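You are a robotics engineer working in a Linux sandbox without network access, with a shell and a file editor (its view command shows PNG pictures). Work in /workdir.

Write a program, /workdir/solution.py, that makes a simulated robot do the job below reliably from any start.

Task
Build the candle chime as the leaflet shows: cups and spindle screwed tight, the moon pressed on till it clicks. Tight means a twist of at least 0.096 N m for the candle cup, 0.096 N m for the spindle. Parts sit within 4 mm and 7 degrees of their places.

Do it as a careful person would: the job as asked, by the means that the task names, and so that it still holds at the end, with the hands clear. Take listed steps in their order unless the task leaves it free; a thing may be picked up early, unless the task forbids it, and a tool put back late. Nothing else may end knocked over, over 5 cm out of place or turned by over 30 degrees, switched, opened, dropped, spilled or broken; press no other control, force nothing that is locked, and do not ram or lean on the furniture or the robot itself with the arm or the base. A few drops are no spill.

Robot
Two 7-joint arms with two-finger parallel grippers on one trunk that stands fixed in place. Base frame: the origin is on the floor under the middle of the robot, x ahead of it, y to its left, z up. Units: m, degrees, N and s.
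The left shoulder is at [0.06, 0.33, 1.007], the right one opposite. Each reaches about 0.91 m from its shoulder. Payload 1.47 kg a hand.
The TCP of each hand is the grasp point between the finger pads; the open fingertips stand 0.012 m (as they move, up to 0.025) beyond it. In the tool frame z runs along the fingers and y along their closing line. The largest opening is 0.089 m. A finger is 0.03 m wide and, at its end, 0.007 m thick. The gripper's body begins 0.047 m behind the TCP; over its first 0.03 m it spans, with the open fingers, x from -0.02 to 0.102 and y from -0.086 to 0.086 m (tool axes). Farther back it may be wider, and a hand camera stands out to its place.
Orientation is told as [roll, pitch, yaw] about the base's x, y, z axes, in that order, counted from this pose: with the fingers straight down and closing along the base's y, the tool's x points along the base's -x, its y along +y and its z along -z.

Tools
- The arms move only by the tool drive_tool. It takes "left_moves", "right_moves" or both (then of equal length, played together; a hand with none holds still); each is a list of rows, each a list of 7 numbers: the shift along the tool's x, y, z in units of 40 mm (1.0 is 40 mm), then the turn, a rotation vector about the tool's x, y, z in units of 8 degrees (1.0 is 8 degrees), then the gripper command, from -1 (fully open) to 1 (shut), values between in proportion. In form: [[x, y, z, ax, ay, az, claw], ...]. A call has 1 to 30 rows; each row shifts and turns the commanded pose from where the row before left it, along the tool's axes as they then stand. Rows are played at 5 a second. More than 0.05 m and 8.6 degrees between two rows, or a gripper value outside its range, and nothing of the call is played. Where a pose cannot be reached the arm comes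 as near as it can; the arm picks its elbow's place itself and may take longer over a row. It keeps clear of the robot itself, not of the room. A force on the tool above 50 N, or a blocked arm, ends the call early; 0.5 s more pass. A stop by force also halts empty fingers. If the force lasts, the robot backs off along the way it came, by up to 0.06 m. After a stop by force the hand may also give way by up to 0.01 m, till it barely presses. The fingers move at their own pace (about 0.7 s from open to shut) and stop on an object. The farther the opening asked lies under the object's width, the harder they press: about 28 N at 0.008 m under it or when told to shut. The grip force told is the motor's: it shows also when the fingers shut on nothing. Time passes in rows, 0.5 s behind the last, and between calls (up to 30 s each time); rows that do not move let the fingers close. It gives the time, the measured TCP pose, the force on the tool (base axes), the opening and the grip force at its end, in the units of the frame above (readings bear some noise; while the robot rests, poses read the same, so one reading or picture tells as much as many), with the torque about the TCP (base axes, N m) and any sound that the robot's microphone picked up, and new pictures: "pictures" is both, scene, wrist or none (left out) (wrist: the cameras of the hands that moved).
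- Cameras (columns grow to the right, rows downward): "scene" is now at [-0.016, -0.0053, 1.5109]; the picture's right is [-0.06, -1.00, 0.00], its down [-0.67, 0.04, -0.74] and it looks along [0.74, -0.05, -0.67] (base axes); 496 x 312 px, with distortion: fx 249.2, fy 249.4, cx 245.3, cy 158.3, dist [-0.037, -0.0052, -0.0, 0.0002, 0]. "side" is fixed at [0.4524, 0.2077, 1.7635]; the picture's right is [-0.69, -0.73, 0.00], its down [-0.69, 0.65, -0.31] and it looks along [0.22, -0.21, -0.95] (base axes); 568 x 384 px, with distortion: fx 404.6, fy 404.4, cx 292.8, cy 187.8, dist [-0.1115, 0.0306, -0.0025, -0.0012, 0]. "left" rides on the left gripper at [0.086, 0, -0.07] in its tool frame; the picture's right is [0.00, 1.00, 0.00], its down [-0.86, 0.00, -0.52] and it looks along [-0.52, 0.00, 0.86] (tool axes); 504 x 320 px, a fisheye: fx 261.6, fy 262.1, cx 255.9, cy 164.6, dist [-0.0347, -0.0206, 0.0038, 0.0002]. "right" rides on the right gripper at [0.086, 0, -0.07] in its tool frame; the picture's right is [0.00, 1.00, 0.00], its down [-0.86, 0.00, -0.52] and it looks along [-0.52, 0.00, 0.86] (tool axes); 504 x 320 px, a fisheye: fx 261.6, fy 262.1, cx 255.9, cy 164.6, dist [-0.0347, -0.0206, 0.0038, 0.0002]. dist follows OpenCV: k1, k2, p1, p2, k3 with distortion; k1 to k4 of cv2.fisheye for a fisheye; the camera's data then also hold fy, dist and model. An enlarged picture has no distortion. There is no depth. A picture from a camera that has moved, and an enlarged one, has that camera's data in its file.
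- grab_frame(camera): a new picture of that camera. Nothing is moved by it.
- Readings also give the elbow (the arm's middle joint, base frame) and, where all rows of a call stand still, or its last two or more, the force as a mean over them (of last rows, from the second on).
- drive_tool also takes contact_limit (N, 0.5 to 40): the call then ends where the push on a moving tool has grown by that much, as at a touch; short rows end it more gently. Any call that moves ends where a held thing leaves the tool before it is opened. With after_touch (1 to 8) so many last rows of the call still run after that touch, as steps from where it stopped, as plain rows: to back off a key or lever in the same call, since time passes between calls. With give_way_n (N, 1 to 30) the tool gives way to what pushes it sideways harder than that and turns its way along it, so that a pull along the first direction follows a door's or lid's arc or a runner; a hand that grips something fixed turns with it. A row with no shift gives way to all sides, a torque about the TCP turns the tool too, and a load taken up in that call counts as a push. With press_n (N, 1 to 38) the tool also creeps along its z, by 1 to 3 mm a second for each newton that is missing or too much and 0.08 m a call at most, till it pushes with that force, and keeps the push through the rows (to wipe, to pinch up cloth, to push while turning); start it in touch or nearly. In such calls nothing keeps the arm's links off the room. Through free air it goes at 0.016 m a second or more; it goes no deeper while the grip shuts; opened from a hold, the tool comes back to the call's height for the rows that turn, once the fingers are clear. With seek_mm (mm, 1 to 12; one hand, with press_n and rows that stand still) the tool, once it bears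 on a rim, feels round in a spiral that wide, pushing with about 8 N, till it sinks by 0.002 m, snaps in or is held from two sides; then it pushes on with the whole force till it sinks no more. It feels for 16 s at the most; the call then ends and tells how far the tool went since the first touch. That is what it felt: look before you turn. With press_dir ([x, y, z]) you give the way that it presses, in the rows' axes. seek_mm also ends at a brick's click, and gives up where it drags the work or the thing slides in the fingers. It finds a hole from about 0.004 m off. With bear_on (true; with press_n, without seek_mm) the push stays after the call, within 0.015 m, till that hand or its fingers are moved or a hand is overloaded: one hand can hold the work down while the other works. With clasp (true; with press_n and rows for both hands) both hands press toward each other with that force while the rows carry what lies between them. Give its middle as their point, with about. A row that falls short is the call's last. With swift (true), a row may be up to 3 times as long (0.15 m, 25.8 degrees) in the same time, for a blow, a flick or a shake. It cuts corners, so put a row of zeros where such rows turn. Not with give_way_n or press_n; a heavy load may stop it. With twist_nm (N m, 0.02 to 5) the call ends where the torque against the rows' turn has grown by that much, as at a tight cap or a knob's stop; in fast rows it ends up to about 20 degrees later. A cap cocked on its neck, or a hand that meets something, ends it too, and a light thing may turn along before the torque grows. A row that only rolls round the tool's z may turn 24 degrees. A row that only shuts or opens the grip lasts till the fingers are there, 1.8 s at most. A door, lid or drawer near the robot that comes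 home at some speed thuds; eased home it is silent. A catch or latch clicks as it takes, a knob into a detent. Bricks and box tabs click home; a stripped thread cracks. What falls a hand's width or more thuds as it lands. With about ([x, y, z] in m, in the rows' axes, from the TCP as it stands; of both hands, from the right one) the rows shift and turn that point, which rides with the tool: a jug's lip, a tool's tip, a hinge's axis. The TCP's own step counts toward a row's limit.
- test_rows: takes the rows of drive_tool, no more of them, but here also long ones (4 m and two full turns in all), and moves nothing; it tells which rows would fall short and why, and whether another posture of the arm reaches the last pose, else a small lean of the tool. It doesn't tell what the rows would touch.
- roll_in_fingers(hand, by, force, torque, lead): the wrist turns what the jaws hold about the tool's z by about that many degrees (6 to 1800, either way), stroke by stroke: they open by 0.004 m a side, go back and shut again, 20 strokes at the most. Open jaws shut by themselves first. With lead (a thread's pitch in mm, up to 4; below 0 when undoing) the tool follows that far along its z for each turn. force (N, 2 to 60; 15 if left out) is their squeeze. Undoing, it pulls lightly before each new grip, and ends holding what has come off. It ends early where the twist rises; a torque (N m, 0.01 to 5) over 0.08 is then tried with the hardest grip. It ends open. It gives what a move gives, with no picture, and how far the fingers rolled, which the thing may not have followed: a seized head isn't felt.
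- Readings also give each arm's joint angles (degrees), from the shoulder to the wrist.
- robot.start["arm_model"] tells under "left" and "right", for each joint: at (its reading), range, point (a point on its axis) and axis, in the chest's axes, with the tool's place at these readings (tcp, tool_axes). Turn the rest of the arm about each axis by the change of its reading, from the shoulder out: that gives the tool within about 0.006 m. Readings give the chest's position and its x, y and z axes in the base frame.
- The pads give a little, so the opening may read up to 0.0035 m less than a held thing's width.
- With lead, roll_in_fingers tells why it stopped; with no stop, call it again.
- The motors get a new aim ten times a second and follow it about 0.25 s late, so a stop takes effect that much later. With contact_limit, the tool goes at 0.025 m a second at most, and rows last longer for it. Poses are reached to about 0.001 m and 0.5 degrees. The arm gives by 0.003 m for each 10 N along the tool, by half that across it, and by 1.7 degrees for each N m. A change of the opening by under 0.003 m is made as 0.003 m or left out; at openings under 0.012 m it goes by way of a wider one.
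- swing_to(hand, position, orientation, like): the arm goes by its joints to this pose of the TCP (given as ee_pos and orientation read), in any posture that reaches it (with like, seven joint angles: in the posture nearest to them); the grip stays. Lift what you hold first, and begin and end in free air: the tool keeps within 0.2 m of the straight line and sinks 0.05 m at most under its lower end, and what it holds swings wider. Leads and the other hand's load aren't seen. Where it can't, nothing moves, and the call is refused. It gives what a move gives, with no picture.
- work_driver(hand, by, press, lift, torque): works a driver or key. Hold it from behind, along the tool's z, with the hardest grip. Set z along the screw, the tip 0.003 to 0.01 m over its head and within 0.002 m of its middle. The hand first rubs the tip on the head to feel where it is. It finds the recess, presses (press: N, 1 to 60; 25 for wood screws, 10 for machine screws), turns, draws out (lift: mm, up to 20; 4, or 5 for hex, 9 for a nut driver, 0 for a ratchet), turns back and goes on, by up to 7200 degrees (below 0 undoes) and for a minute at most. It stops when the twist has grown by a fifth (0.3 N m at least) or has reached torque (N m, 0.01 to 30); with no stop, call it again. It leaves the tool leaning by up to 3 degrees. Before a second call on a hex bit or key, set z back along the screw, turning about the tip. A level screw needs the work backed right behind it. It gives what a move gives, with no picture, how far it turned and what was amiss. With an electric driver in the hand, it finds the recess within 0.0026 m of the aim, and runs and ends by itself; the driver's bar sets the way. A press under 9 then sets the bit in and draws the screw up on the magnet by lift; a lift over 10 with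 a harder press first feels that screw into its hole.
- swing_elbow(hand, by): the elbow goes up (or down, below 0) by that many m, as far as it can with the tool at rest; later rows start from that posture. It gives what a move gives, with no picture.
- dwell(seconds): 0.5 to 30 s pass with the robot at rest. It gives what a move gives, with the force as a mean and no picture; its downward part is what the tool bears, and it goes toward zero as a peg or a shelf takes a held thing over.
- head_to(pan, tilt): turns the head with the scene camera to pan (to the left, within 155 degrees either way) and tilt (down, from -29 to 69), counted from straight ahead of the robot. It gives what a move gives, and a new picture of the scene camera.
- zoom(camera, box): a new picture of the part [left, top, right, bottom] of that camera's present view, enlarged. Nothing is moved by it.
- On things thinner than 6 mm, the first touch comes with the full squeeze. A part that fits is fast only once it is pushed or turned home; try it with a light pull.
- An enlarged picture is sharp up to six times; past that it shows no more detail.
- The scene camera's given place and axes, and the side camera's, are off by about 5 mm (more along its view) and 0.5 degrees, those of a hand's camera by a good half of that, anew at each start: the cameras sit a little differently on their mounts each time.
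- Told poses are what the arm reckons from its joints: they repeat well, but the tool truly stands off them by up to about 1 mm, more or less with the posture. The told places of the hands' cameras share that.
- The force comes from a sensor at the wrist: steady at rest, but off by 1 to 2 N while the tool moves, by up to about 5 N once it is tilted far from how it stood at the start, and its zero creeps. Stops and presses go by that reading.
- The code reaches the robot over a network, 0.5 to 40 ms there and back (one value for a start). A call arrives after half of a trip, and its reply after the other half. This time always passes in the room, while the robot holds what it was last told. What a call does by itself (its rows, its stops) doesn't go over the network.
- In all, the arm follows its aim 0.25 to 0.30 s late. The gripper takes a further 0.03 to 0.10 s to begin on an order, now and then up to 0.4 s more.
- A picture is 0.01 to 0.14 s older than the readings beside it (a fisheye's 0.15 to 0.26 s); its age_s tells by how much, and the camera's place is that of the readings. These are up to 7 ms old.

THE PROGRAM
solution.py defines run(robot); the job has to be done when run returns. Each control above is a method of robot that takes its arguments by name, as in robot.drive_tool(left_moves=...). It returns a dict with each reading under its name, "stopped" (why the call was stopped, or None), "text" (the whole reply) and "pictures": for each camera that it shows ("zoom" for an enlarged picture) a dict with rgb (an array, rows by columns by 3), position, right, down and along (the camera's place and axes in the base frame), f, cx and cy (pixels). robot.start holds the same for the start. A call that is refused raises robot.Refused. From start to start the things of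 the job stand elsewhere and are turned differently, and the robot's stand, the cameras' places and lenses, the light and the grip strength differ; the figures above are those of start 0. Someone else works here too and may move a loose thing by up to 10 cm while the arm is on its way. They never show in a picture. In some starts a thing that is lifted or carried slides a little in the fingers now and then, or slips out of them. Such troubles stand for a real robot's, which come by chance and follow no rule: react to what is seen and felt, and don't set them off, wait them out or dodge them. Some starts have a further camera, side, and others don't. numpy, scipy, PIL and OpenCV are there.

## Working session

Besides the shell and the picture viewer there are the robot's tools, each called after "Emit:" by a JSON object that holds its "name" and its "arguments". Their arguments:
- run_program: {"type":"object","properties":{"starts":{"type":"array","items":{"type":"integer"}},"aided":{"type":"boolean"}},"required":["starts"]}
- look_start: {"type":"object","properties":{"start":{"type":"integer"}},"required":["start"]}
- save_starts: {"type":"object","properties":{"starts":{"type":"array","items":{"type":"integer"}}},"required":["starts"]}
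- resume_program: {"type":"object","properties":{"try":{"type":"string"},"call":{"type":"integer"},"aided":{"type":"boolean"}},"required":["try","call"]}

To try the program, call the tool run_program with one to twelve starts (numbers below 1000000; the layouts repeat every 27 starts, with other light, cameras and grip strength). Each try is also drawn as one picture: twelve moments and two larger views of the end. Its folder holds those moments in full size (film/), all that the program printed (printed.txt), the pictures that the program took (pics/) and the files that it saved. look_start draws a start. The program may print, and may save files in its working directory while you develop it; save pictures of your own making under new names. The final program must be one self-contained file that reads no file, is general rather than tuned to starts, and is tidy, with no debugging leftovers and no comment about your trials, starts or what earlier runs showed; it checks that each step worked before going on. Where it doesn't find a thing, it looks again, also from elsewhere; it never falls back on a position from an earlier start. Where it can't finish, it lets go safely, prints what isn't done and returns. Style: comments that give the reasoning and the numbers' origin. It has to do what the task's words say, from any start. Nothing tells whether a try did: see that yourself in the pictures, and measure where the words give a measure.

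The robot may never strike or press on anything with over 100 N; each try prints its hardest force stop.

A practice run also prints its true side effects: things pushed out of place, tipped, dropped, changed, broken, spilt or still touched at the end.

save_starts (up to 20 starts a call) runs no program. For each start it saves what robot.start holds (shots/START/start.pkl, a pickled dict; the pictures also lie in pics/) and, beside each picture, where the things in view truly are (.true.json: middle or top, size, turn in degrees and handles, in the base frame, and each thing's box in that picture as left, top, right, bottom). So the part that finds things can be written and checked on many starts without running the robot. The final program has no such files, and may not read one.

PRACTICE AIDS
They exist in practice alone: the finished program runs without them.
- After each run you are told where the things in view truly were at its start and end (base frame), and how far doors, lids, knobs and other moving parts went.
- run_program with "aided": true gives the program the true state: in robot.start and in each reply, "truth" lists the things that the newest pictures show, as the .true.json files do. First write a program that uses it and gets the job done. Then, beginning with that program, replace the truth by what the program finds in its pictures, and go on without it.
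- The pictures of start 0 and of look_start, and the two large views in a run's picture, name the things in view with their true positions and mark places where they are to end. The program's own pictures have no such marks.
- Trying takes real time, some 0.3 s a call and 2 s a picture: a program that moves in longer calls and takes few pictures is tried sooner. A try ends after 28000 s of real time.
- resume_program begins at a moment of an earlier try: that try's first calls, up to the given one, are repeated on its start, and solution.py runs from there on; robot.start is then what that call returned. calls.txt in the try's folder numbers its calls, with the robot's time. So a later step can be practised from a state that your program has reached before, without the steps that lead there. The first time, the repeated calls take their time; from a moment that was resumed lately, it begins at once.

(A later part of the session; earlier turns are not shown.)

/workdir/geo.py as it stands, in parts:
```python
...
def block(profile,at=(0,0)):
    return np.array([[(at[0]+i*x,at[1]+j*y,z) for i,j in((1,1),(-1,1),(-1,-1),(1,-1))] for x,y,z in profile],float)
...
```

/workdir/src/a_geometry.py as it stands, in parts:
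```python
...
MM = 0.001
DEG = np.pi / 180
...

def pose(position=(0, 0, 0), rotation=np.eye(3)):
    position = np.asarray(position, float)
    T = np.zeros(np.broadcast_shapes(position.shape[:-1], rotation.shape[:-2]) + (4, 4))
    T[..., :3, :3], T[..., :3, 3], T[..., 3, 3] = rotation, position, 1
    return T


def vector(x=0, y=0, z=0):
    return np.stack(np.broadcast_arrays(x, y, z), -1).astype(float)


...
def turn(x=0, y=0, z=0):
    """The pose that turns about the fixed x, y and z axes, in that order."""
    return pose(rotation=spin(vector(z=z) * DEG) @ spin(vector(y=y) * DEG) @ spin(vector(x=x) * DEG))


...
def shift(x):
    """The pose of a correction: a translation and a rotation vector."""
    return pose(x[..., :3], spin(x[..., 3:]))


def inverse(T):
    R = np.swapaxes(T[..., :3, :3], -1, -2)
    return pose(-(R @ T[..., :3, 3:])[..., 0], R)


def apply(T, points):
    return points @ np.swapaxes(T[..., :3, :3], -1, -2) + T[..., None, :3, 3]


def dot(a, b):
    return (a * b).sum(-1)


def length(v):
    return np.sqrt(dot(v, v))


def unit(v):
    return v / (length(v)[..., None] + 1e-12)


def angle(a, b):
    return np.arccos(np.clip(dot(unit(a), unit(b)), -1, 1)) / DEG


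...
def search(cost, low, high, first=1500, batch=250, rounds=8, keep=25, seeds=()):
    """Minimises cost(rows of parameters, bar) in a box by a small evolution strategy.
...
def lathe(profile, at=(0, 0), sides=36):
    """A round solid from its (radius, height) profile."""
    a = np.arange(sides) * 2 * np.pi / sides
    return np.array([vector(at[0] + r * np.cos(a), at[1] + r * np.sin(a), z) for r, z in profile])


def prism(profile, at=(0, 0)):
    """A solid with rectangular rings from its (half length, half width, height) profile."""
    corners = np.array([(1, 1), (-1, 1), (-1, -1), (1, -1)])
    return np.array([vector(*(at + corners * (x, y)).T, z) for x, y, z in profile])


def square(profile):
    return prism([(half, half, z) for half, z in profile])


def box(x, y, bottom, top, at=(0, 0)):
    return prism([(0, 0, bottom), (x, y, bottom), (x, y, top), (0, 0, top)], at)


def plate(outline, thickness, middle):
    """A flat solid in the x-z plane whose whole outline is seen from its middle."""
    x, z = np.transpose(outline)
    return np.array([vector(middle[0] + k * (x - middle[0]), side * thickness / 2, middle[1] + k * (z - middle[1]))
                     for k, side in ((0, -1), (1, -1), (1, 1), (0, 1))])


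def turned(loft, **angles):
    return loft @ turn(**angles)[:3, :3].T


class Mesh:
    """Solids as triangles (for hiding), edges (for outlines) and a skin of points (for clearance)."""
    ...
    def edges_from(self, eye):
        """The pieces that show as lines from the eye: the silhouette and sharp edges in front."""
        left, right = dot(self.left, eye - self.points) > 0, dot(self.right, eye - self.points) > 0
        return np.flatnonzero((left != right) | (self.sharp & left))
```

View /workdir/pics/m.png

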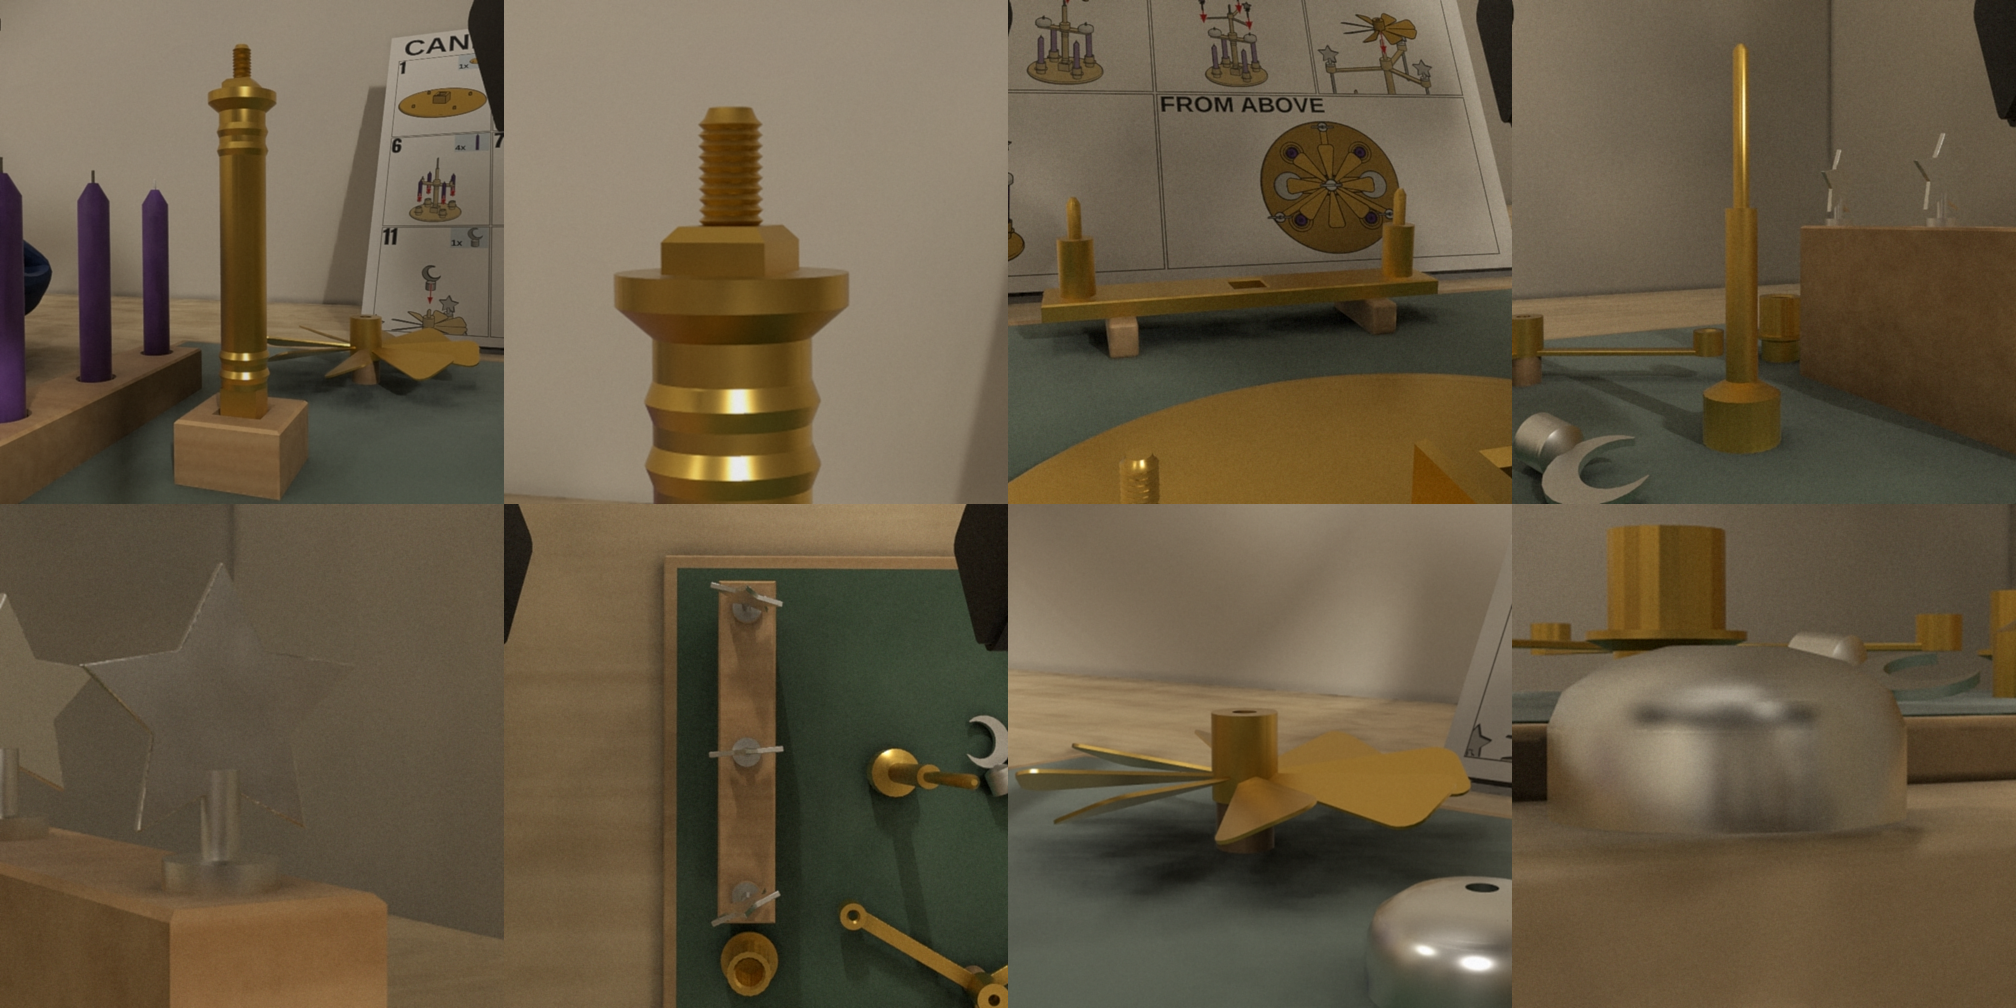

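```bash
cd /workdir && cat > src/b_kit.py <<'EOF'


# ------------------------------------------------------------------- the kit
# Sizes are in mm, measured on close pictures of the parts. A part's frame has
# its origin in the middle of its underside and z up, as it sits in the chime.

@dataclass(frozen=True)
class Grip:
    """A stretch of a part, along z, that the pads may close on (mm)."""
    low: float
    high: float
    width: float
    at: float = 0           # its place along the part's x
    across: float = None    # flat faces: the bearing of the closing line
    twists: bool = False    # wide enough to tighten the thread by


@dataclass(eq=False)
class Kind:
    name: str
    colour: str
    mesh: Mesh
    period: float = 0       # it looks the same after this turn about z; 0 if round
    grips: tuple = ()
    depth: float = 0        # mm from first meeting its seat to sitting home
    short: float = 0        # mm of that which a thread or a catch holds back
    play: tuple = ()        # of the joint: mm sideways, degrees of tilt, degrees of spin
    lies: tuple = ()        # other ways to rest on a table: (spin, tilt) pairs
    holder: Mesh = None     # what it first stands on or in, in the part's frame
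    raised: float = 0       # mm that this holder keeps it over the mat
    sunk: float = 0         # mm that it must rise to be out of this holder


def base_mesh():
    rounded = [(82.5 + 2.5 * np.cos(a), 5.5 + 2.5 * np.sin(a)) for a in np.linspace(0, np.pi / 2, 5)]
    studs = [lathe([(2.6, 8), (2.6, 15), (2, 16), (0, 16)], at, 18) for at in STUDS]
    socket = square([(13, 8), (13, 29), (12, 30), (7.85, 30), (6.35, 28.5), (6.35, 8), (0, 8)])
    return Mesh(lathe([(0, 0), (84, 0), (85, 1), *rounded, (0, 8)], sides=120), socket, *studs)


def column_mesh():
    rings = [corner for z in (30, 36, 101.5, 107.5) for corner in ((7.5, z - 2), (8.2, z), (7.5, z + 2))]
    return Mesh(square([(0, 0), (6, 0), (6, 24), (0, 24)]),
                lathe([(0, 24), (7.5, 24), *rings, (7.5, 113.6), (11, 116.6), (11, 119.6), (0, 119.6)]),
                square([(5, 119.6), (5, 122.7), (4, 124), (0, 124)]),
                lathe([(2.8, 124), (2.8, 133.8), (2.2, 135), (0, 135)], sides=18))


def bar_mesh():
    posts = [lathe([(5, 4.5), (5, 22), (1.9, 22), (1.9, 31.6), (0.6, 34), (0, 34)], (x, 0), 24) for x in (-52, 52)]
    return Mesh(prism([(5.3, 5.3, 0), (62, 10, 0), (62, 10, 4.5), (5.3, 5.3, 4.5), (5.3, 5.3, 0)]), *posts)


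def carrier_mesh():
    eye = lathe([(2.2, 0), (6.5, 0), (6.5, 10), (3.3, 10), (2.2, 8.8), (2.2, 0)], (78, 0), 24)
    spokes = [turned(solid, z=a) for a in EYES for solid in (eye, box(32.5, 4, 0, 2, (39.5, 0)))]
    return Mesh(lathe([(2.65, 0), (8, 0), (8, 16), (2.65, 16), (2.65, 0)]), *spokes)


def striker_mesh():
    a, r = np.arange(10) * 36 * DEG, np.tile([15, 7.3], 5)
    return Mesh(lathe([(0, 0), (1.75, 0), (1.75, 63), (6, 63), (6, 66), (1.75, 66), (1.75, 75), (0, 75)], sides=24),
                plate(np.c_[r * np.sin(a), 80.6 + r * np.cos(a)], 2, (0, 80.6)))


def vane_mesh():
    blade = plate([(7, -2.1), (50, -11.1), (54, -7.9), (54, 7.9), (50, 11.1), (7, 2.1)], 1, (30, 0))
    blades = [turned(turned(blade, x=112) + (0, 0, 5.5), z=a) for a in range(0, 360, 45)]
    return Mesh(lathe([(2.65, 0), (8, 0), (8, 21), (2.65, 21), (2.65, 0)]), *blades)


def moon_mesh():
    # The crescent is a disc less a smaller one; its opening faces 30 degrees over +x.
    back, hollow = (np.exp(1j * DEG * np.linspace(30 + horn, 390 - horn, 25)) for horn in (42, 60))
    back, hollow = 28j + 14 * back, 28j + 4.8 * np.exp(30j * DEG) + 10.15 * hollow
    crescent = np.stack([vector(rim.real, y, rim.imag)
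                         for rim, y in ((back, -1.15), (back, 1.15), (hollow, 1.15), (hollow, -1.15))], 1)
    return Mesh(lathe([(0, 10), (2.5, 10), (2.5, 1), (3.4, 0), (7, 0), (7, 12.1), (2, 15), (0, 15)]), crescent)


STUDS = [(43, 43), (43, -43), (-43, 43), (-43, -43)]
EYES = (90, 210, 330)
PEG = Mesh(lathe([(0, -12), (7, -12), (7, 0), (0, 0)]))

BASE = Kind("base", "brass", base_mesh(), period=90)
CUP = Kind("cup", "brass",
           Mesh(lathe([(0, 9), (2.7, 9), (2.7, 1), (3.7, 0), (9.5, 0), (9.5, 9.5), (14.5, 11.5), (14.5, 13),
                       (10.55, 13), (10.55, 31), (7.9, 31), (6.65, 29.6), (6.65, 13), (0, 13)])),
           grips=(Grip(14, 31, 21, twists=True),), depth=8, short=3, play=(0.2, 0.5, 0),
           lies=((0, 102.5), (0, 180)))
COLUMN = Kind("column", "brass", column_mesh(), period=90,
              grips=(Grip(40, 98, 15),), depth=22, play=(0.2, 0.6, 1.5), lies=((0, 87.6),),
              holder=Mesh(square([(0, -2), (17, -2), (17, 17), (7, 17), (7, 0), (0, 0)])), raised=2, sunk=17)
BAR = Kind("bell bar", "brass", bar_mesh(), period=180,
           grips=(Grip(0, 4.5, 20, across=90), Grip(5.5, 22, 10, at=52), Grip(5.5, 22, 10, at=-52)),
           depth=15.4, play=(0.3, 0.5, 2), lies=((0, 90), (0, 163)),
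           holder=Mesh(*[box(4, 15, -10, 0, (x, 0)) for x in (-40, 40)]), raised=10)
SPINDLE = Kind("spindle", "brass",
               Mesh(lathe([(0, 12), (2.9, 12), (2.9, 1), (3.9, 0), (12, 0), (12, 15), (4.85, 19), (4.85, 72),
                           (2.43, 72), (2.43, 119.6), (0.8, 122), (0, 122)])),
               grips=(Grip(0, 15, 24, twists=True), Grip(21, 72, 9.7)), depth=10.9, short=3,
               play=(0.2, 0.3, 0), lies=((0, 95.2),))
CANDLE = Kind("candle", "wax",
              Mesh(lathe([(0, 0), (6.15, 0), (6.15, 88), (2, 95), (0.5, 95), (0.5, 100), (0, 100)])),
              grips=(Grip(0, 88, 12.3),), depth=18, play=(0.4, 2, 0), lies=((0, 90),), raised=2, sunk=17)
BELL = Kind("bell", "silver",
            Mesh(lathe([(0, 15), (8, 14.5), (16, 8), (16.5, 0), (17.8, 0), (17.8, 5.85), (17.36, 10.1),
                        (14.6, 13.5), (8.26, 16.4), (2.5, 16.9), (2.5, 15.2), (0, 15.2)])),
            grips=(Grip(0, 9, 35.5),), depth=12, play=(0.5, 2, 0), lies=((0, 180),))
CARRIER = Kind("star carrier", "brass", carrier_mesh(), period=120,
               grips=(Grip(2, 16, 16),), depth=50, play=(0.2, 0.8, 10), lies=((0, 180),),
               holder=PEG, raised=12, sunk=16)
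STRIKER = Kind("striker", "silver", striker_mesh(), period=180,
               grips=(Grip(76, 92, 2, across=90), Grip(0, 62, 3.5)), depth=63, play=(0.4, 1.5, 10),
               lies=((0, 86),), raised=4, sunk=63)
VANE = Kind("vane wheel", "brass", vane_mesh(), period=45,
            grips=(Grip(7, 21, 16),), depth=34, play=(0.2, 0.8, 10), lies=((0, 165),),
            holder=PEG, raised=12, sunk=21)
MOON = Kind("moon", "silver", moon_mesh(), period=360,
            grips=(Grip(0, 12, 14),), depth=10, short=4, play=(0.2, 1, 10), lies=((15, 95.7), (165, 95.7)))

# Candles and strikers first stand in rows in wooden stands: kind and place along the stand.
RACK = Kind("candle rack", "wood", Mesh(box(91, 16, 0, 19)), period=180)
BLOCK = Kind("striker block", "wood", Mesh(prism([(0, 0, 0), (72, 12, 0), (72, 12, 66), (71, 11, 67), (0, 0, 67)])),
             period=180)
SLOTS = {RACK: (CANDLE, (-75, -25, 25, 75)), BLOCK: (STRIKER, (-60, 0, 60))}

MAT_HEIGHT = 9 * MM     # of the tray's green mat over the table
RIM = (6 * MM, 3 * MM)  # of the tray: its width, and its height over the mat
EOF
cat > src/c_vision.py <<'EOF'


# -------------------------------------------------------------------- vision

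FAINT_EDGE = 0.04   # change of log colour per pixel at which an edge counts half: four times the grain


class Link:
    """A rigid transform: its nominal value and a correction that pictures can find."""

    def __init__(self, nominal):
        self.nominal, self.correction = nominal, np.zeros(6)

    @property
    def pose(self):
        return self.nominal @ shift(self.correction)

    def accept(self):
        """Takes the corrected value as the nominal one."""
        self.nominal, self.correction = self.pose, np.zeros(6)


def leeway(mm=0, degrees=0):
    """How uncertain a link is along and about its three axes."""
    return np.r_[np.broadcast_to(mm, 3) * MM, np.broadcast_to(degrees, 3) * DEG]


class Chain:
    """Something placed by links in series, which it may share with other things."""

    def pose_with(self, changes):
        T = np.eye(4)
        for link in self.links:
            T = T @ link.nominal @ shift(link.correction + changes.get(link, 0))
        return T

    @property
    def pose(self):
        return self.pose_with({})

    def twists(self, link):
        """How the link's six corrections move the world: columns of (velocity at the origin, rotation)."""
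        T = np.eye(4)
        for each in self.links[:self.links.index(link)]:
            T = T @ each.pose
        R, pivot = (T @ link.nominal)[:3, :3], (T @ link.pose)[:3, 3]
        return np.block([[R, np.cross(pivot, R.T).T], [np.zeros((3, 3)), R]])


class Thing(Chain):
    def __init__(self, kind, links, mesh=None):
        self.kind, self.links, self.mesh = kind, links, mesh or kind.mesh
        self.housed = False     # still in or on its holder

    @property
    def middle(self):
        return apply(self.pose, self.mesh.middle[None])[0]

    @property
    def skin(self):
        return apply(self.pose, self.mesh.skin)

    @property
    def triangles(self):
        return apply(self.pose, self.mesh.triangles)


def camera_pose(picture):
    axes = np.c_[picture["right"], picture["down"], picture["along"]]
    return pose(picture["position"], Rotation.from_matrix(axes).as_matrix())


def sample(image, pixels):
    """The image's values at the pixels; zero outside it."""
    flat = pixels.reshape(-1, pixels.shape[-2], 2).astype(np.float32)
    values = [cv2.remap(image, flat[i:i + 30000], None, cv2.INTER_LINEAR) for i in range(0, len(flat), 30000)]
    return np.concatenate(values).reshape(pixels.shape[:-1] + image.shape[2:])


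class View(Chain):
    """An enlarged (so undistorted) picture. Its links: where the camera's mount was, and the mount."""

    def __init__(self, picture, mount, screens):
        self.links = [Link(camera_pose(picture) @ inverse(mount.nominal)), mount]
        self.rgb, self.f, self.centre = picture["rgb"], picture["f"], np.array([picture["cx"], picture["cy"]])
        self.screens = screens  # triangles of the robot's hands
        # In log colour an edge is as strong in the shade as in the light.
        self.image = cv2.GaussianBlur(np.log(self.rgb.astype(np.float32) + 25), (0, 0), 1.0)
        self.fields = {}
        self.update()

    def update(self):
        T = self.pose
        self.eye, self.axes = T[:3, 3], T[:3, :3]

    def pixels(self, points):
        q = (points - self.eye) @ self.axes
        return q[..., :2] / np.maximum(q[..., 2:], MM) * self.f + self.centre

    def rays(self, pixels):
        return np.c_[(pixels - self.centre) / self.f, np.ones(len(pixels))] @ self.axes.T

    def shows(self, pixels, border=3):
        return ((pixels > border) & (pixels < np.array(self.rgb.shape[1::-1]) - 1 - border)).all(-1)

    def hidden(self, points, triangles):
        """Which points lie behind a triangle, by more than the 0.6 mm that a surface hides its own outline."""
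        rays, corners = unit(points - self.eye), triangles - self.eye
        normals = np.cross(corners[:, 1] - corners[:, 0], corners[:, 2] - corners[:, 0])
        offsets = dot(normals, corners[:, 0])
        seen, spots = self.pixels(triangles), self.pixels(points)
        use = (offsets < 0) & (seen.max(1) >= spots.min(0)).all(1) & (seen.min(1) <= spots.max(0)).all(1)
        corners, normals, offsets = corners[use], normals[use], offsets[use]
        within = np.ones((len(rays), len(corners)), bool)
        for k in range(3):
            within &= rays @ unit(np.cross(corners[:, k], corners[:, k - 1])).T > -1e-7
        i, j = np.nonzero(within)
        slope = np.minimum(dot(rays[i], normals[j]), -1e-15)
        behind = length(points[i] - self.eye) - offsets[j] / slope
        covered = (behind > 0.6 * MM) & (behind * -slope > 0.05 * MM * length(normals[j]))
        return np.isin(np.arange(len(rays)), i[covered])

    def outline(self, mesh, T, screens, most):
        """Indices of edge pieces that this view should show, evenly spread over the picture."""
        i = mesh.edges_from(apply(inverse(T), self.eye[None])[0])
        points = apply(T, mesh.points[i])
        pixels = self.pixels(points)
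        run = np.cumsum(length(self.pixels(points + mesh.along[i] @ T[:3, :3].T) - pixels) * self.shows(pixels))
        if len(run) == 0 or run[-1] < 10:
            return i[:0]
        k = np.unique(np.searchsorted(run, np.arange(1, run[-1], max(2, run[-1] / most))))
        return i[k] if screens is None else i[k[~self.hidden(points[k], screens)]]

    def screens_of(self, things):
        return np.concatenate([self.screens, *(thing.triangles for thing in things)])

    def field(self, blur):
        """The picture's edges, spread by the blur, with the direction as a doubled angle."""
        if blur not in self.fields:
            dx, dy = (cv2.Sobel(self.image, cv2.CV_32F, *d, scale=1 / 8) for d in ((1, 0), (0, 1)))
            doubled = ((dx + 1j * dy) ** 2).sum(2)
            strength, across = np.abs(doubled), np.exp(0.5j * np.angle(doubled))
            here, step = np.indices(strength.shape)[::-1].transpose(1, 2, 0), np.dstack([across.real, across.imag])
            ridge = (strength >= sample(strength, here + step)) & (strength > sample(strength, here - step))
            edges = ridge * doubled / (strength + FAINT_EDGE ** 2)
            self.fields[blur] = cv2.GaussianBlur(np.dstack([edges.real, edges.imag]), (0, 0), blur) * blur * 2.5
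        return self.fields[blur]

    def agreement(self, mesh, pieces, T, blur):
        """Per piece, how well the picture has an edge there that runs its way: 1 at best, 0 on clutter."""
        pixels = self.pixels(apply(T, mesh.points[pieces]))
        x, y = np.moveaxis(unit(self.pixels(apply(T, (mesh.points + mesh.along)[pieces])) - pixels), -1, 0)
        found = sample(self.field(blur), pixels)
        return np.clip((y * y - x * x) * found[..., 0] - 2 * x * y * found[..., 1], -0.3, 1)

    def edges_across(self, pixels, normals, reach):
        """Along each normal: the places of the steps in colour, and their strengths from 0 to 1."""
        k = np.arange(-reach - 2, reach + 3)
        path, along = pixels[:, None] + normals[:, None] * k[:, None], normals[:, None] @ [[0, -1], [1, 0]]
        colour = sum(sample(self.image, path + side * along) for side in (-2, 0, 2)) / 3
        step = length(colour[:, 2:] - colour[:, :-2]) / 2
        before, at, after = step[:, :-2], step[:, 1:-1], step[:, 2:]
        peak = (at > before) & (at >= after) & self.shows(path[:, 2:-2], 4)
        places = k[2:-2] + peak * (before - after) / np.minimum(2 * (before - 2 * at + after), -1e-9)
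        return places, peak * at ** 2 / (at ** 2 + FAINT_EDGE ** 2)


def scan(thing, views, ranges, around=()):
    """Searches the links, within their ranges, for where the thing's outline meets the most edges.

    Gives the blur used, in pixels: the result is good to about that.
    """
    links, span = list(ranges), np.concatenate(list(ranges.values()))
    outlines = [(view, view.outline(thing.mesh, thing.pose, view.screens_of([thing, *around]), 150)) for view in views]
    outlines = [(view, pieces) for view, pieces in outlines if len(pieces)]
    if not outlines:
        return 1
    # About eight blurs to the range, so that the first random samples can't all miss the peak.
    reach = max(span.reshape(-1, 6)[:, :3].max(), span.reshape(-1, 6)[:, 3:].max() * thing.mesh.radius)
    blurs = [int(np.clip(reach * view.f / length(thing.middle - view.eye) / 8, 2, 8)) for view, _ in outlines]

    def cost(rows, _):
        T = thing.pose_with(dict(zip(links, np.split(rows * span, len(links), axis=1))))
        scores = [view.agreement(thing.mesh, pieces, T, blur) for (view, pieces), blur in zip(outlines, blurs)]
        return 0.02 * dot(rows, rows * (span > 0)) - np.hstack(scores).mean(1)

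    best, _ = search(cost, -np.ones(len(span)), np.ones(len(span)), seeds=[np.zeros(len(span))])
    for link, change in zip(links, np.split(best * span, len(links))):
        link.correction = link.correction + change
    return max(blurs)


def scan_spin(thing, views, span, around=()):
    """Tries the thing at steps of spin about its own z. Each needs its own outline, unlike small shifts."""
    link, step = thing.links[-1], min(5, 1.5 * MM / thing.mesh.radius / DEG * 2)
    start, spins, scores = link.pose, np.arange(-span, span + step / 2, step), []
    for degrees in spins:
        link.nominal, link.correction = start @ turn(z=degrees), np.zeros(6)
        found = [view.agreement(thing.mesh, view.outline(thing.mesh, thing.pose, view.screens_of([thing, *around]), 400),
                                thing.pose, 3) for view in views if view.shows(view.pixels(thing.middle), -200)]
        scores.append(np.concatenate([[0], *found]).mean())
    link.nominal = start @ turn(z=spins[np.argmax(scores)])


def adjust(things, views, leeways, width=4, around=()):
    """Corrects the links named in leeways so that the things' outlines lie on the pictures' edges.

    Each outline point is drawn to the edges across it, the nearer the more; the
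    width of that pull shrinks from the given one to a pixel, so that shadows and
    reflections close by drop out. A leeway is a standard deviation about the
    link's nominal value. Gives, for each thing, the share of its outline that
    then lies on an edge, and the number of outline points.
    """
    links, sigma = list(leeways), np.concatenate(list(leeways.values()))
    while True:
        rows, places, strengths, owners = [], [], [], []
        for view in views:
            screens = view.screens_of([*things, *around])
            for number, thing in enumerate(things):
                T = thing.pose
                pieces = view.outline(thing.mesh, T, screens, 500)
                if not len(pieces):
                    continue
                points = apply(T, thing.mesh.points[pieces])
                pixels = view.pixels(points)
                normals = unit(view.pixels(points + thing.mesh.along[pieces] @ T[:3, :3].T) - pixels) @ [[0, 1], [-1, 0]]
                # Pixels along the normal for each metre that the point moves, then for each twist.
                pull = np.c_[normals * view.f, -dot(normals, pixels - view.centre)] @ view.axes.T
                pull /= ((points - view.eye) @ view.axes[:, 2])[:, None]
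                pull = np.c_[pull, np.cross(points, pull)]
                rows.append(np.hstack([pull @ thing.twists(link) if link in thing.links else
                                       -pull @ view.twists(link) if link in view.links else 0 * pull for link in links]))
                place, strength = view.edges_across(pixels, normals, int(2.5 * width) + 2)
                places.append(place), strengths.append(strength), owners.append(np.full(len(pieces), number))
        if not rows:
            return [(0, 0)] * len(things)
        J, places, strengths, owners = np.vstack(rows) * sigma, *map(np.concatenate, (places, strengths, owners))
        before = np.concatenate([link.correction for link in links]) / np.where(sigma > 0, sigma, np.inf)
        change = np.zeros(len(sigma))
        for w in np.repeat(np.maximum([width, 0.7 * width, 0.5 * width], 0.8), 3):
            miss = places - (J @ change)[:, None]
            weight = strengths * np.exp(-0.5 * (miss / w) ** 2)
            weight /= (weight.sum(1, keepdims=True) + 0.15) * (2 * w) ** 2
            change += np.linalg.solve((J.T * weight.sum(1)) @ J + np.eye(len(sigma)),
                                      J.T @ dot(weight, miss) - before - change)
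        for link, step in zip(links, np.split(change * sigma, len(links))):
            link.correction = link.correction + step
        for view in views:
            view.update()
        if width <= 1.5:
            met = (strengths * np.exp(-0.5 * ((places - (J @ change)[:, None]) / 1.5) ** 2)).max(1)
            return [(met[owners == n].sum() / max(1, (owners == n).sum()), (owners == n).sum()) for n in range(len(things))]
        width = max(1.5, width / 2)
EOF
ls runs/005_start12/pics; cat runs/005_start12/pics/*zoom.json | head -40 | tr -d '\n '; cat runs/005_start12/solution.py | tail -12
python - <<'EOF'
import time
t=time.time()
exec(open('/workdir/src/a_geometry.py').read()+open('/workdir/src/b_kit.py').read()+open('/workdir/src/c_vision.py').read())
print(time.time()-t)
for k in (BASE,CUP,COLUMN,BAR,SPINDLE,CANDLE,BELL,CARRIER,STRIKER,VANE,MOON,RACK,BLOCK): print(k.name,len(k.mesh.triangles),len(k.mesh.points),len(k.mesh.skin))
EOF
```

```text
000_left.json
000_left.png
000_right.json
000_right.png
000_scene.json
000_scene.png
000_side.json
000_side.png
003_scene.json
003_scene.png
004_zoom.json
004_zoom.png
{"position":[-0.02,-0.0001,1.5036],"right":[-0.0008,-1.0,0.0],"down":[-0.7321,0.0006,-0.6812],"along":[0.6812,-0.0005,-0.7321],"f":446.3,"cx":239.5,"cy":149.4,"age_s":0.114}CAMP=np.array([0.086,0,-0.07]);CAMA=np.array([-0.5164,0,0.8564])
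def view(b,h,P,dist,rpy):
    R=ori(rpy)
    p=np.array(P)-R@(CAMP+CAMA*dist)
    b.go(h,list(np.round(p,4)),rpy)
def run(robot):
    b=B(robot)
    b.go('right',[0.35,-0.45,1.05],[0,0,0])
    b.go('left',[0.35,0.45,1.05],[0,0,0])
    c=robot.head_to(pan=0,tilt=47)['pictures']['scene']
    uv=project(c,[[0.48,0.48,0.74],[0.48,-0.52,0.74],[0.92,0.48,0.74],[0.92,-0.52,0.74]])
    b.zoom('scene',[int(uv[:,0].min()),int(uv[:,1].min()),int(uv[:,0].max()),int(uv[:,1].max())],'tray')
0.8865745067596436
base 2084 6748 13313
cup 864 3168 1224
column 1278 5544 1660
bell bar 464 2388 1950
spindle 720 5580 1404
candle 360 3924 810
bell 720 2808 1008
star carrier 1056 4176 1942
striker 328 2232 448
vane wheel 480 3676 2997
moon 624 1746 466
candle rack 16 932 4840
striker block 24 1272 7274
```

```bash
cd /workdir; ls; wc -l src/*; cat src/a_geometry.py
```

```text
dimfit.py
ex.py
geo.py
lib0.py
lib1.py
m180.py
models.py
mont.py
pics
runs
shots
showtruth.py
solution.py
src
start0
t1.py
t2.py
t3.py
t4.py
t5.py
  224 src/a_geometry.py
  129 src/b_kit.py
  253 src/c_vision.py
  606 total
"""Builds the candle chime of the leaflet with two arms.

The program knows the kit's shapes but no places. It finds every part by
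matching its outline to the cameras' pictures, searches a grip that is free
both where the part lies and where it goes, and measures part and seat together
with both hand cameras just before each joint is made. Joints are made under a
force limit and checked afterwards.

Lengths are in m (shapes in mm), angles in degrees unless said otherwise. Poses
are 4 x 4 matrices in the robot's base frame; most functions take stacks of them.
"""
import itertools
from dataclasses import dataclass, field

import cv2
import numpy as np
from scipy.sparse.csgraph import dijkstra
from scipy.spatial import cKDTree
from scipy.spatial.transform import Rotation

MM = 0.001
DEG = np.pi / 180
UP = np.array([0.0, 0.0, 1.0])
RANDOM = np.random.default_rng(0)


class Trouble(Exception):
    """A step did not work; the message says what was seen or felt."""


# ------------------------------------------------------------------ geometry

def pose(position=(0, 0, 0), rotation=np.eye(3)):
    position = np.asarray(position, float)
    T = np.zeros(np.broadcast_shapes(position.shape[:-1], rotation.shape[:-2]) + (4, 4))
    T[..., :3, :3], T[..., :3, 3], T[..., 3, 3] = rotation, position, 1
    return T


def vector(x=0, y=0, z=0):
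    return np.stack(np.broadcast_arrays(x, y, z), -1).astype(float)


def spin(rotvec):
    """Rotation matrices of rotation vectors (radians)."""
    return Rotation.from_rotvec(rotvec.reshape(-1, 3)).as_matrix().reshape(rotvec.shape + (3,))


def turn(x=0, y=0, z=0):
    """The pose that turns about the fixed x, y and z axes, in that order."""
    return pose(rotation=spin(vector(z=z) * DEG) @ spin(vector(y=y) * DEG) @ spin(vector(x=x) * DEG))


def move(x=0, y=0, z=0):
    return pose(vector(x, y, z))


def shift(x):
    """The pose of a correction: a translation and a rotation vector."""
    return pose(x[..., :3], spin(x[..., 3:]))


def inverse(T):
    R = np.swapaxes(T[..., :3, :3], -1, -2)
    return pose(-(R @ T[..., :3, 3:])[..., 0], R)


def apply(T, points):
    return points @ np.swapaxes(T[..., :3, :3], -1, -2) + T[..., None, :3, 3]


def dot(a, b):
    return (a * b).sum(-1)


def length(v):
    return np.sqrt(dot(v, v))


def unit(v):
    return v / (length(v)[..., None] + 1e-12)


def angle(a, b):
    return np.arccos(np.clip(dot(unit(a), unit(b)), -1, 1)) / DEG


def angle_about(axis, a, b):
    """The signed angle from a to b, both at right angles to the axis."""
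    return np.arctan2(dot(np.cross(a, b), axis), dot(a, b)) / DEG


def bearing(v):
    return np.arctan2(v[..., 1], v[..., 0]) / DEG


def wrap(degrees, period=360):
    return (degrees + period / 2) % period - period / 2


def rotvec(T):
    return Rotation.from_matrix(T[..., :3, :3]).as_rotvec()


def apart(A, B):
    """Distance and angle between poses."""
    cosine = ((A[..., :3, :3] * B[..., :3, :3]).sum((-1, -2)) - 1) / 2
    return length(A[..., :3, 3] - B[..., :3, 3]), np.arccos(np.clip(cosine, -1, 1)) / DEG


def line(A, B, step, degrees=8.0):
    """Evenly spaced poses from just after A to B."""
    distance, twist = apart(A, B)
    count = max(1, int(np.ceil(max(distance / step, twist / degrees) - 1e-6)))
    t = np.arange(1, count + 1)[:, None] / count
    return pose(A[:3, 3] + t * (B[:3, 3] - A[:3, 3]), A[:3, :3] @ spin(t * rotvec(inverse(A) @ B)))


def thinned(points, cell):
    """One of the points in each cube; the cubes' size may differ from point to point."""
    cell = np.broadcast_to(cell, len(points))
    index = np.floor(points / cell[:, None]).astype(np.int64) @ [1, 1 << 14, 1 << 28]
    return points[np.unique(index + ((cell * 1e4).astype(np.int64) << 44), return_index=True)[1]]


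def grid(*axes):
    return np.stack(np.meshgrid(*axes, indexing="ij"), -1).reshape(-1, len(axes))


def search(cost, low, high, first=1500, batch=250, rounds=8, keep=25, seeds=()):
    """Minimises cost(rows of parameters, bar) in a box by a small evolution strategy.

    The costs here have many valleys and hard walls, so it starts from random
    samples and then varies the best, at step sizes from coarse to fine. A cost
    need not be worked out exactly once it is known to lie above the bar.
    Gives the best parameters and their cost.
    """
    low, high = np.array(low, float), np.array(high, float)
    best = np.vstack([RANDOM.uniform(low, high, (first, len(low))), *seeds])
    costs = cost(best, np.inf)
    for _ in range(rounds):
        order = np.argsort(costs)[:keep]
        best, costs = best[order], costs[order]
        size = 10 ** RANDOM.uniform(-2.3, -0.5, (batch, 1)) * (RANDOM.random((batch, len(low))) < 0.6)
        parents = best[(RANDOM.random(batch) ** 2 * len(best)).astype(int)]
        trial = np.clip(parents + size * (high - low) * RANDOM.normal(size=size.shape), low, high)
        best, costs = np.vstack([best, trial]), np.r_[costs, cost(trial, costs[-1])]
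    return best[costs.argmin()], costs.min()


# -------------------------------------------------------------------- shapes
# A solid is a "loft": a stack of closed rings with equally many corners, in mm.

def lathe(profile, at=(0, 0), sides=36):
    """A round solid from its (radius, height) profile."""
    a = np.arange(sides) * 2 * np.pi / sides
    return np.array([vector(at[0] + r * np.cos(a), at[1] + r * np.sin(a), z) for r, z in profile])


def prism(profile, at=(0, 0)):
    """A solid with rectangular rings from its (half length, half width, height) profile."""
    corners = np.array([(1, 1), (-1, 1), (-1, -1), (1, -1)])
    return np.array([vector(*(at + corners * (x, y)).T, z) for x, y, z in profile])


def square(profile):
    return prism([(half, half, z) for half, z in profile])


def box(x, y, bottom, top, at=(0, 0)):
    return prism([(0, 0, bottom), (x, y, bottom), (x, y, top), (0, 0, top)], at)


def plate(outline, thickness, middle):
    """A flat solid in the x-z plane whose whole outline is seen from its middle."""
    x, z = np.transpose(outline)
    return np.array([vector(middle[0] + k * (x - middle[0]), side * thickness / 2, middle[1] + k * (z - middle[1]))
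                     for k, side in ((0, -1), (1, -1), (1, 1), (0, 1))])


def turned(loft, **angles):
    return loft @ turn(**angles)[:3, :3].T


class Mesh:
    """Solids as triangles (for hiding), edges (for outlines) and a skin of points (for clearance)."""

    def __init__(self, *lofts):
        self.lofts = lofts
        triangles, edges, skin = [], [], []
        for loft in lofts:
            rings = loft * MM
            ahead = np.roll(rings, -1, 1)
            a, b, c, d = rings[:-1], ahead[:-1], ahead[1:], rings[1:]
            normal = np.cross(c - a, d - b)
            if dot(normal, a + b + c + d - 4 * rings.mean((0, 1))).sum() < 0:
                normal, b, d = -normal, d, b
            normal = unit(normal)
            triangles += [np.stack(corners, 2).reshape(-1, 3, 3) for corners in ((a, b, c), (a, c, d))]
            edges.append(np.stack([rings[1:-1], ahead[1:-1], normal[:-1], normal[1:]], 2).reshape(-1, 4, 3))
            edges.append(np.stack([rings[:-1], rings[1:], np.roll(normal, 1, 1), normal], 2).reshape(-1, 4, 3))
            for p, q, r, s in np.stack([a, b, c, d], 2).reshape(-1, 4, 3):
                u, v = (np.linspace(0, 1, 2 + int(max(length(e), length(f)) / (1.5 * MM)))[:, None]
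                        for e, f in ((q - p, r - s), (s - p, r - q)))
                skin.append(((1 - v[:, None]) * (p + u * (q - p)) + v[:, None] * (s + u * (r - s))).reshape(-1, 3))
        triangles = np.concatenate(triangles)
        self.triangles = triangles[length(np.cross(*np.diff(triangles, axis=1).swapaxes(0, 1))) > 1e-12]
        self.skin = thinned(np.concatenate(skin), 2 * MM)
        self.middle = (self.skin.min(0) + self.skin.max(0)) / 2
        self.radius = length(self.skin - self.middle).max()

        # Every edge between two differently facing faces is cut into pieces of 1 mm at most.
        start, end, left, right = np.concatenate(edges).swapaxes(0, 1)
        pieces = np.ceil(length(end - start) / MM - 1e-6).astype(int) * (dot(left, right) < 0.9999)
        i = np.repeat(np.arange(len(pieces)), pieces)
        self.along = (end - start)[i] / pieces[i, None]
        self.points = start[i] + self.along * (np.arange(len(i)) - (np.cumsum(pieces) - pieces)[i] + 0.5)[:, None]
        self.left, self.right = left[i], right[i]
        self.sharp = dot(self.left, self.right) < np.cos(30 * DEG)

    def edges_from(self, eye):
        """The pieces that show as lines from the eye: the silhouette and sharp edges in front."""
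        left, right = dot(self.left, eye - self.points) > 0, dot(self.right, eye - self.points) > 0
        return np.flatnonzero((left != right) | (self.sharp & left))
```

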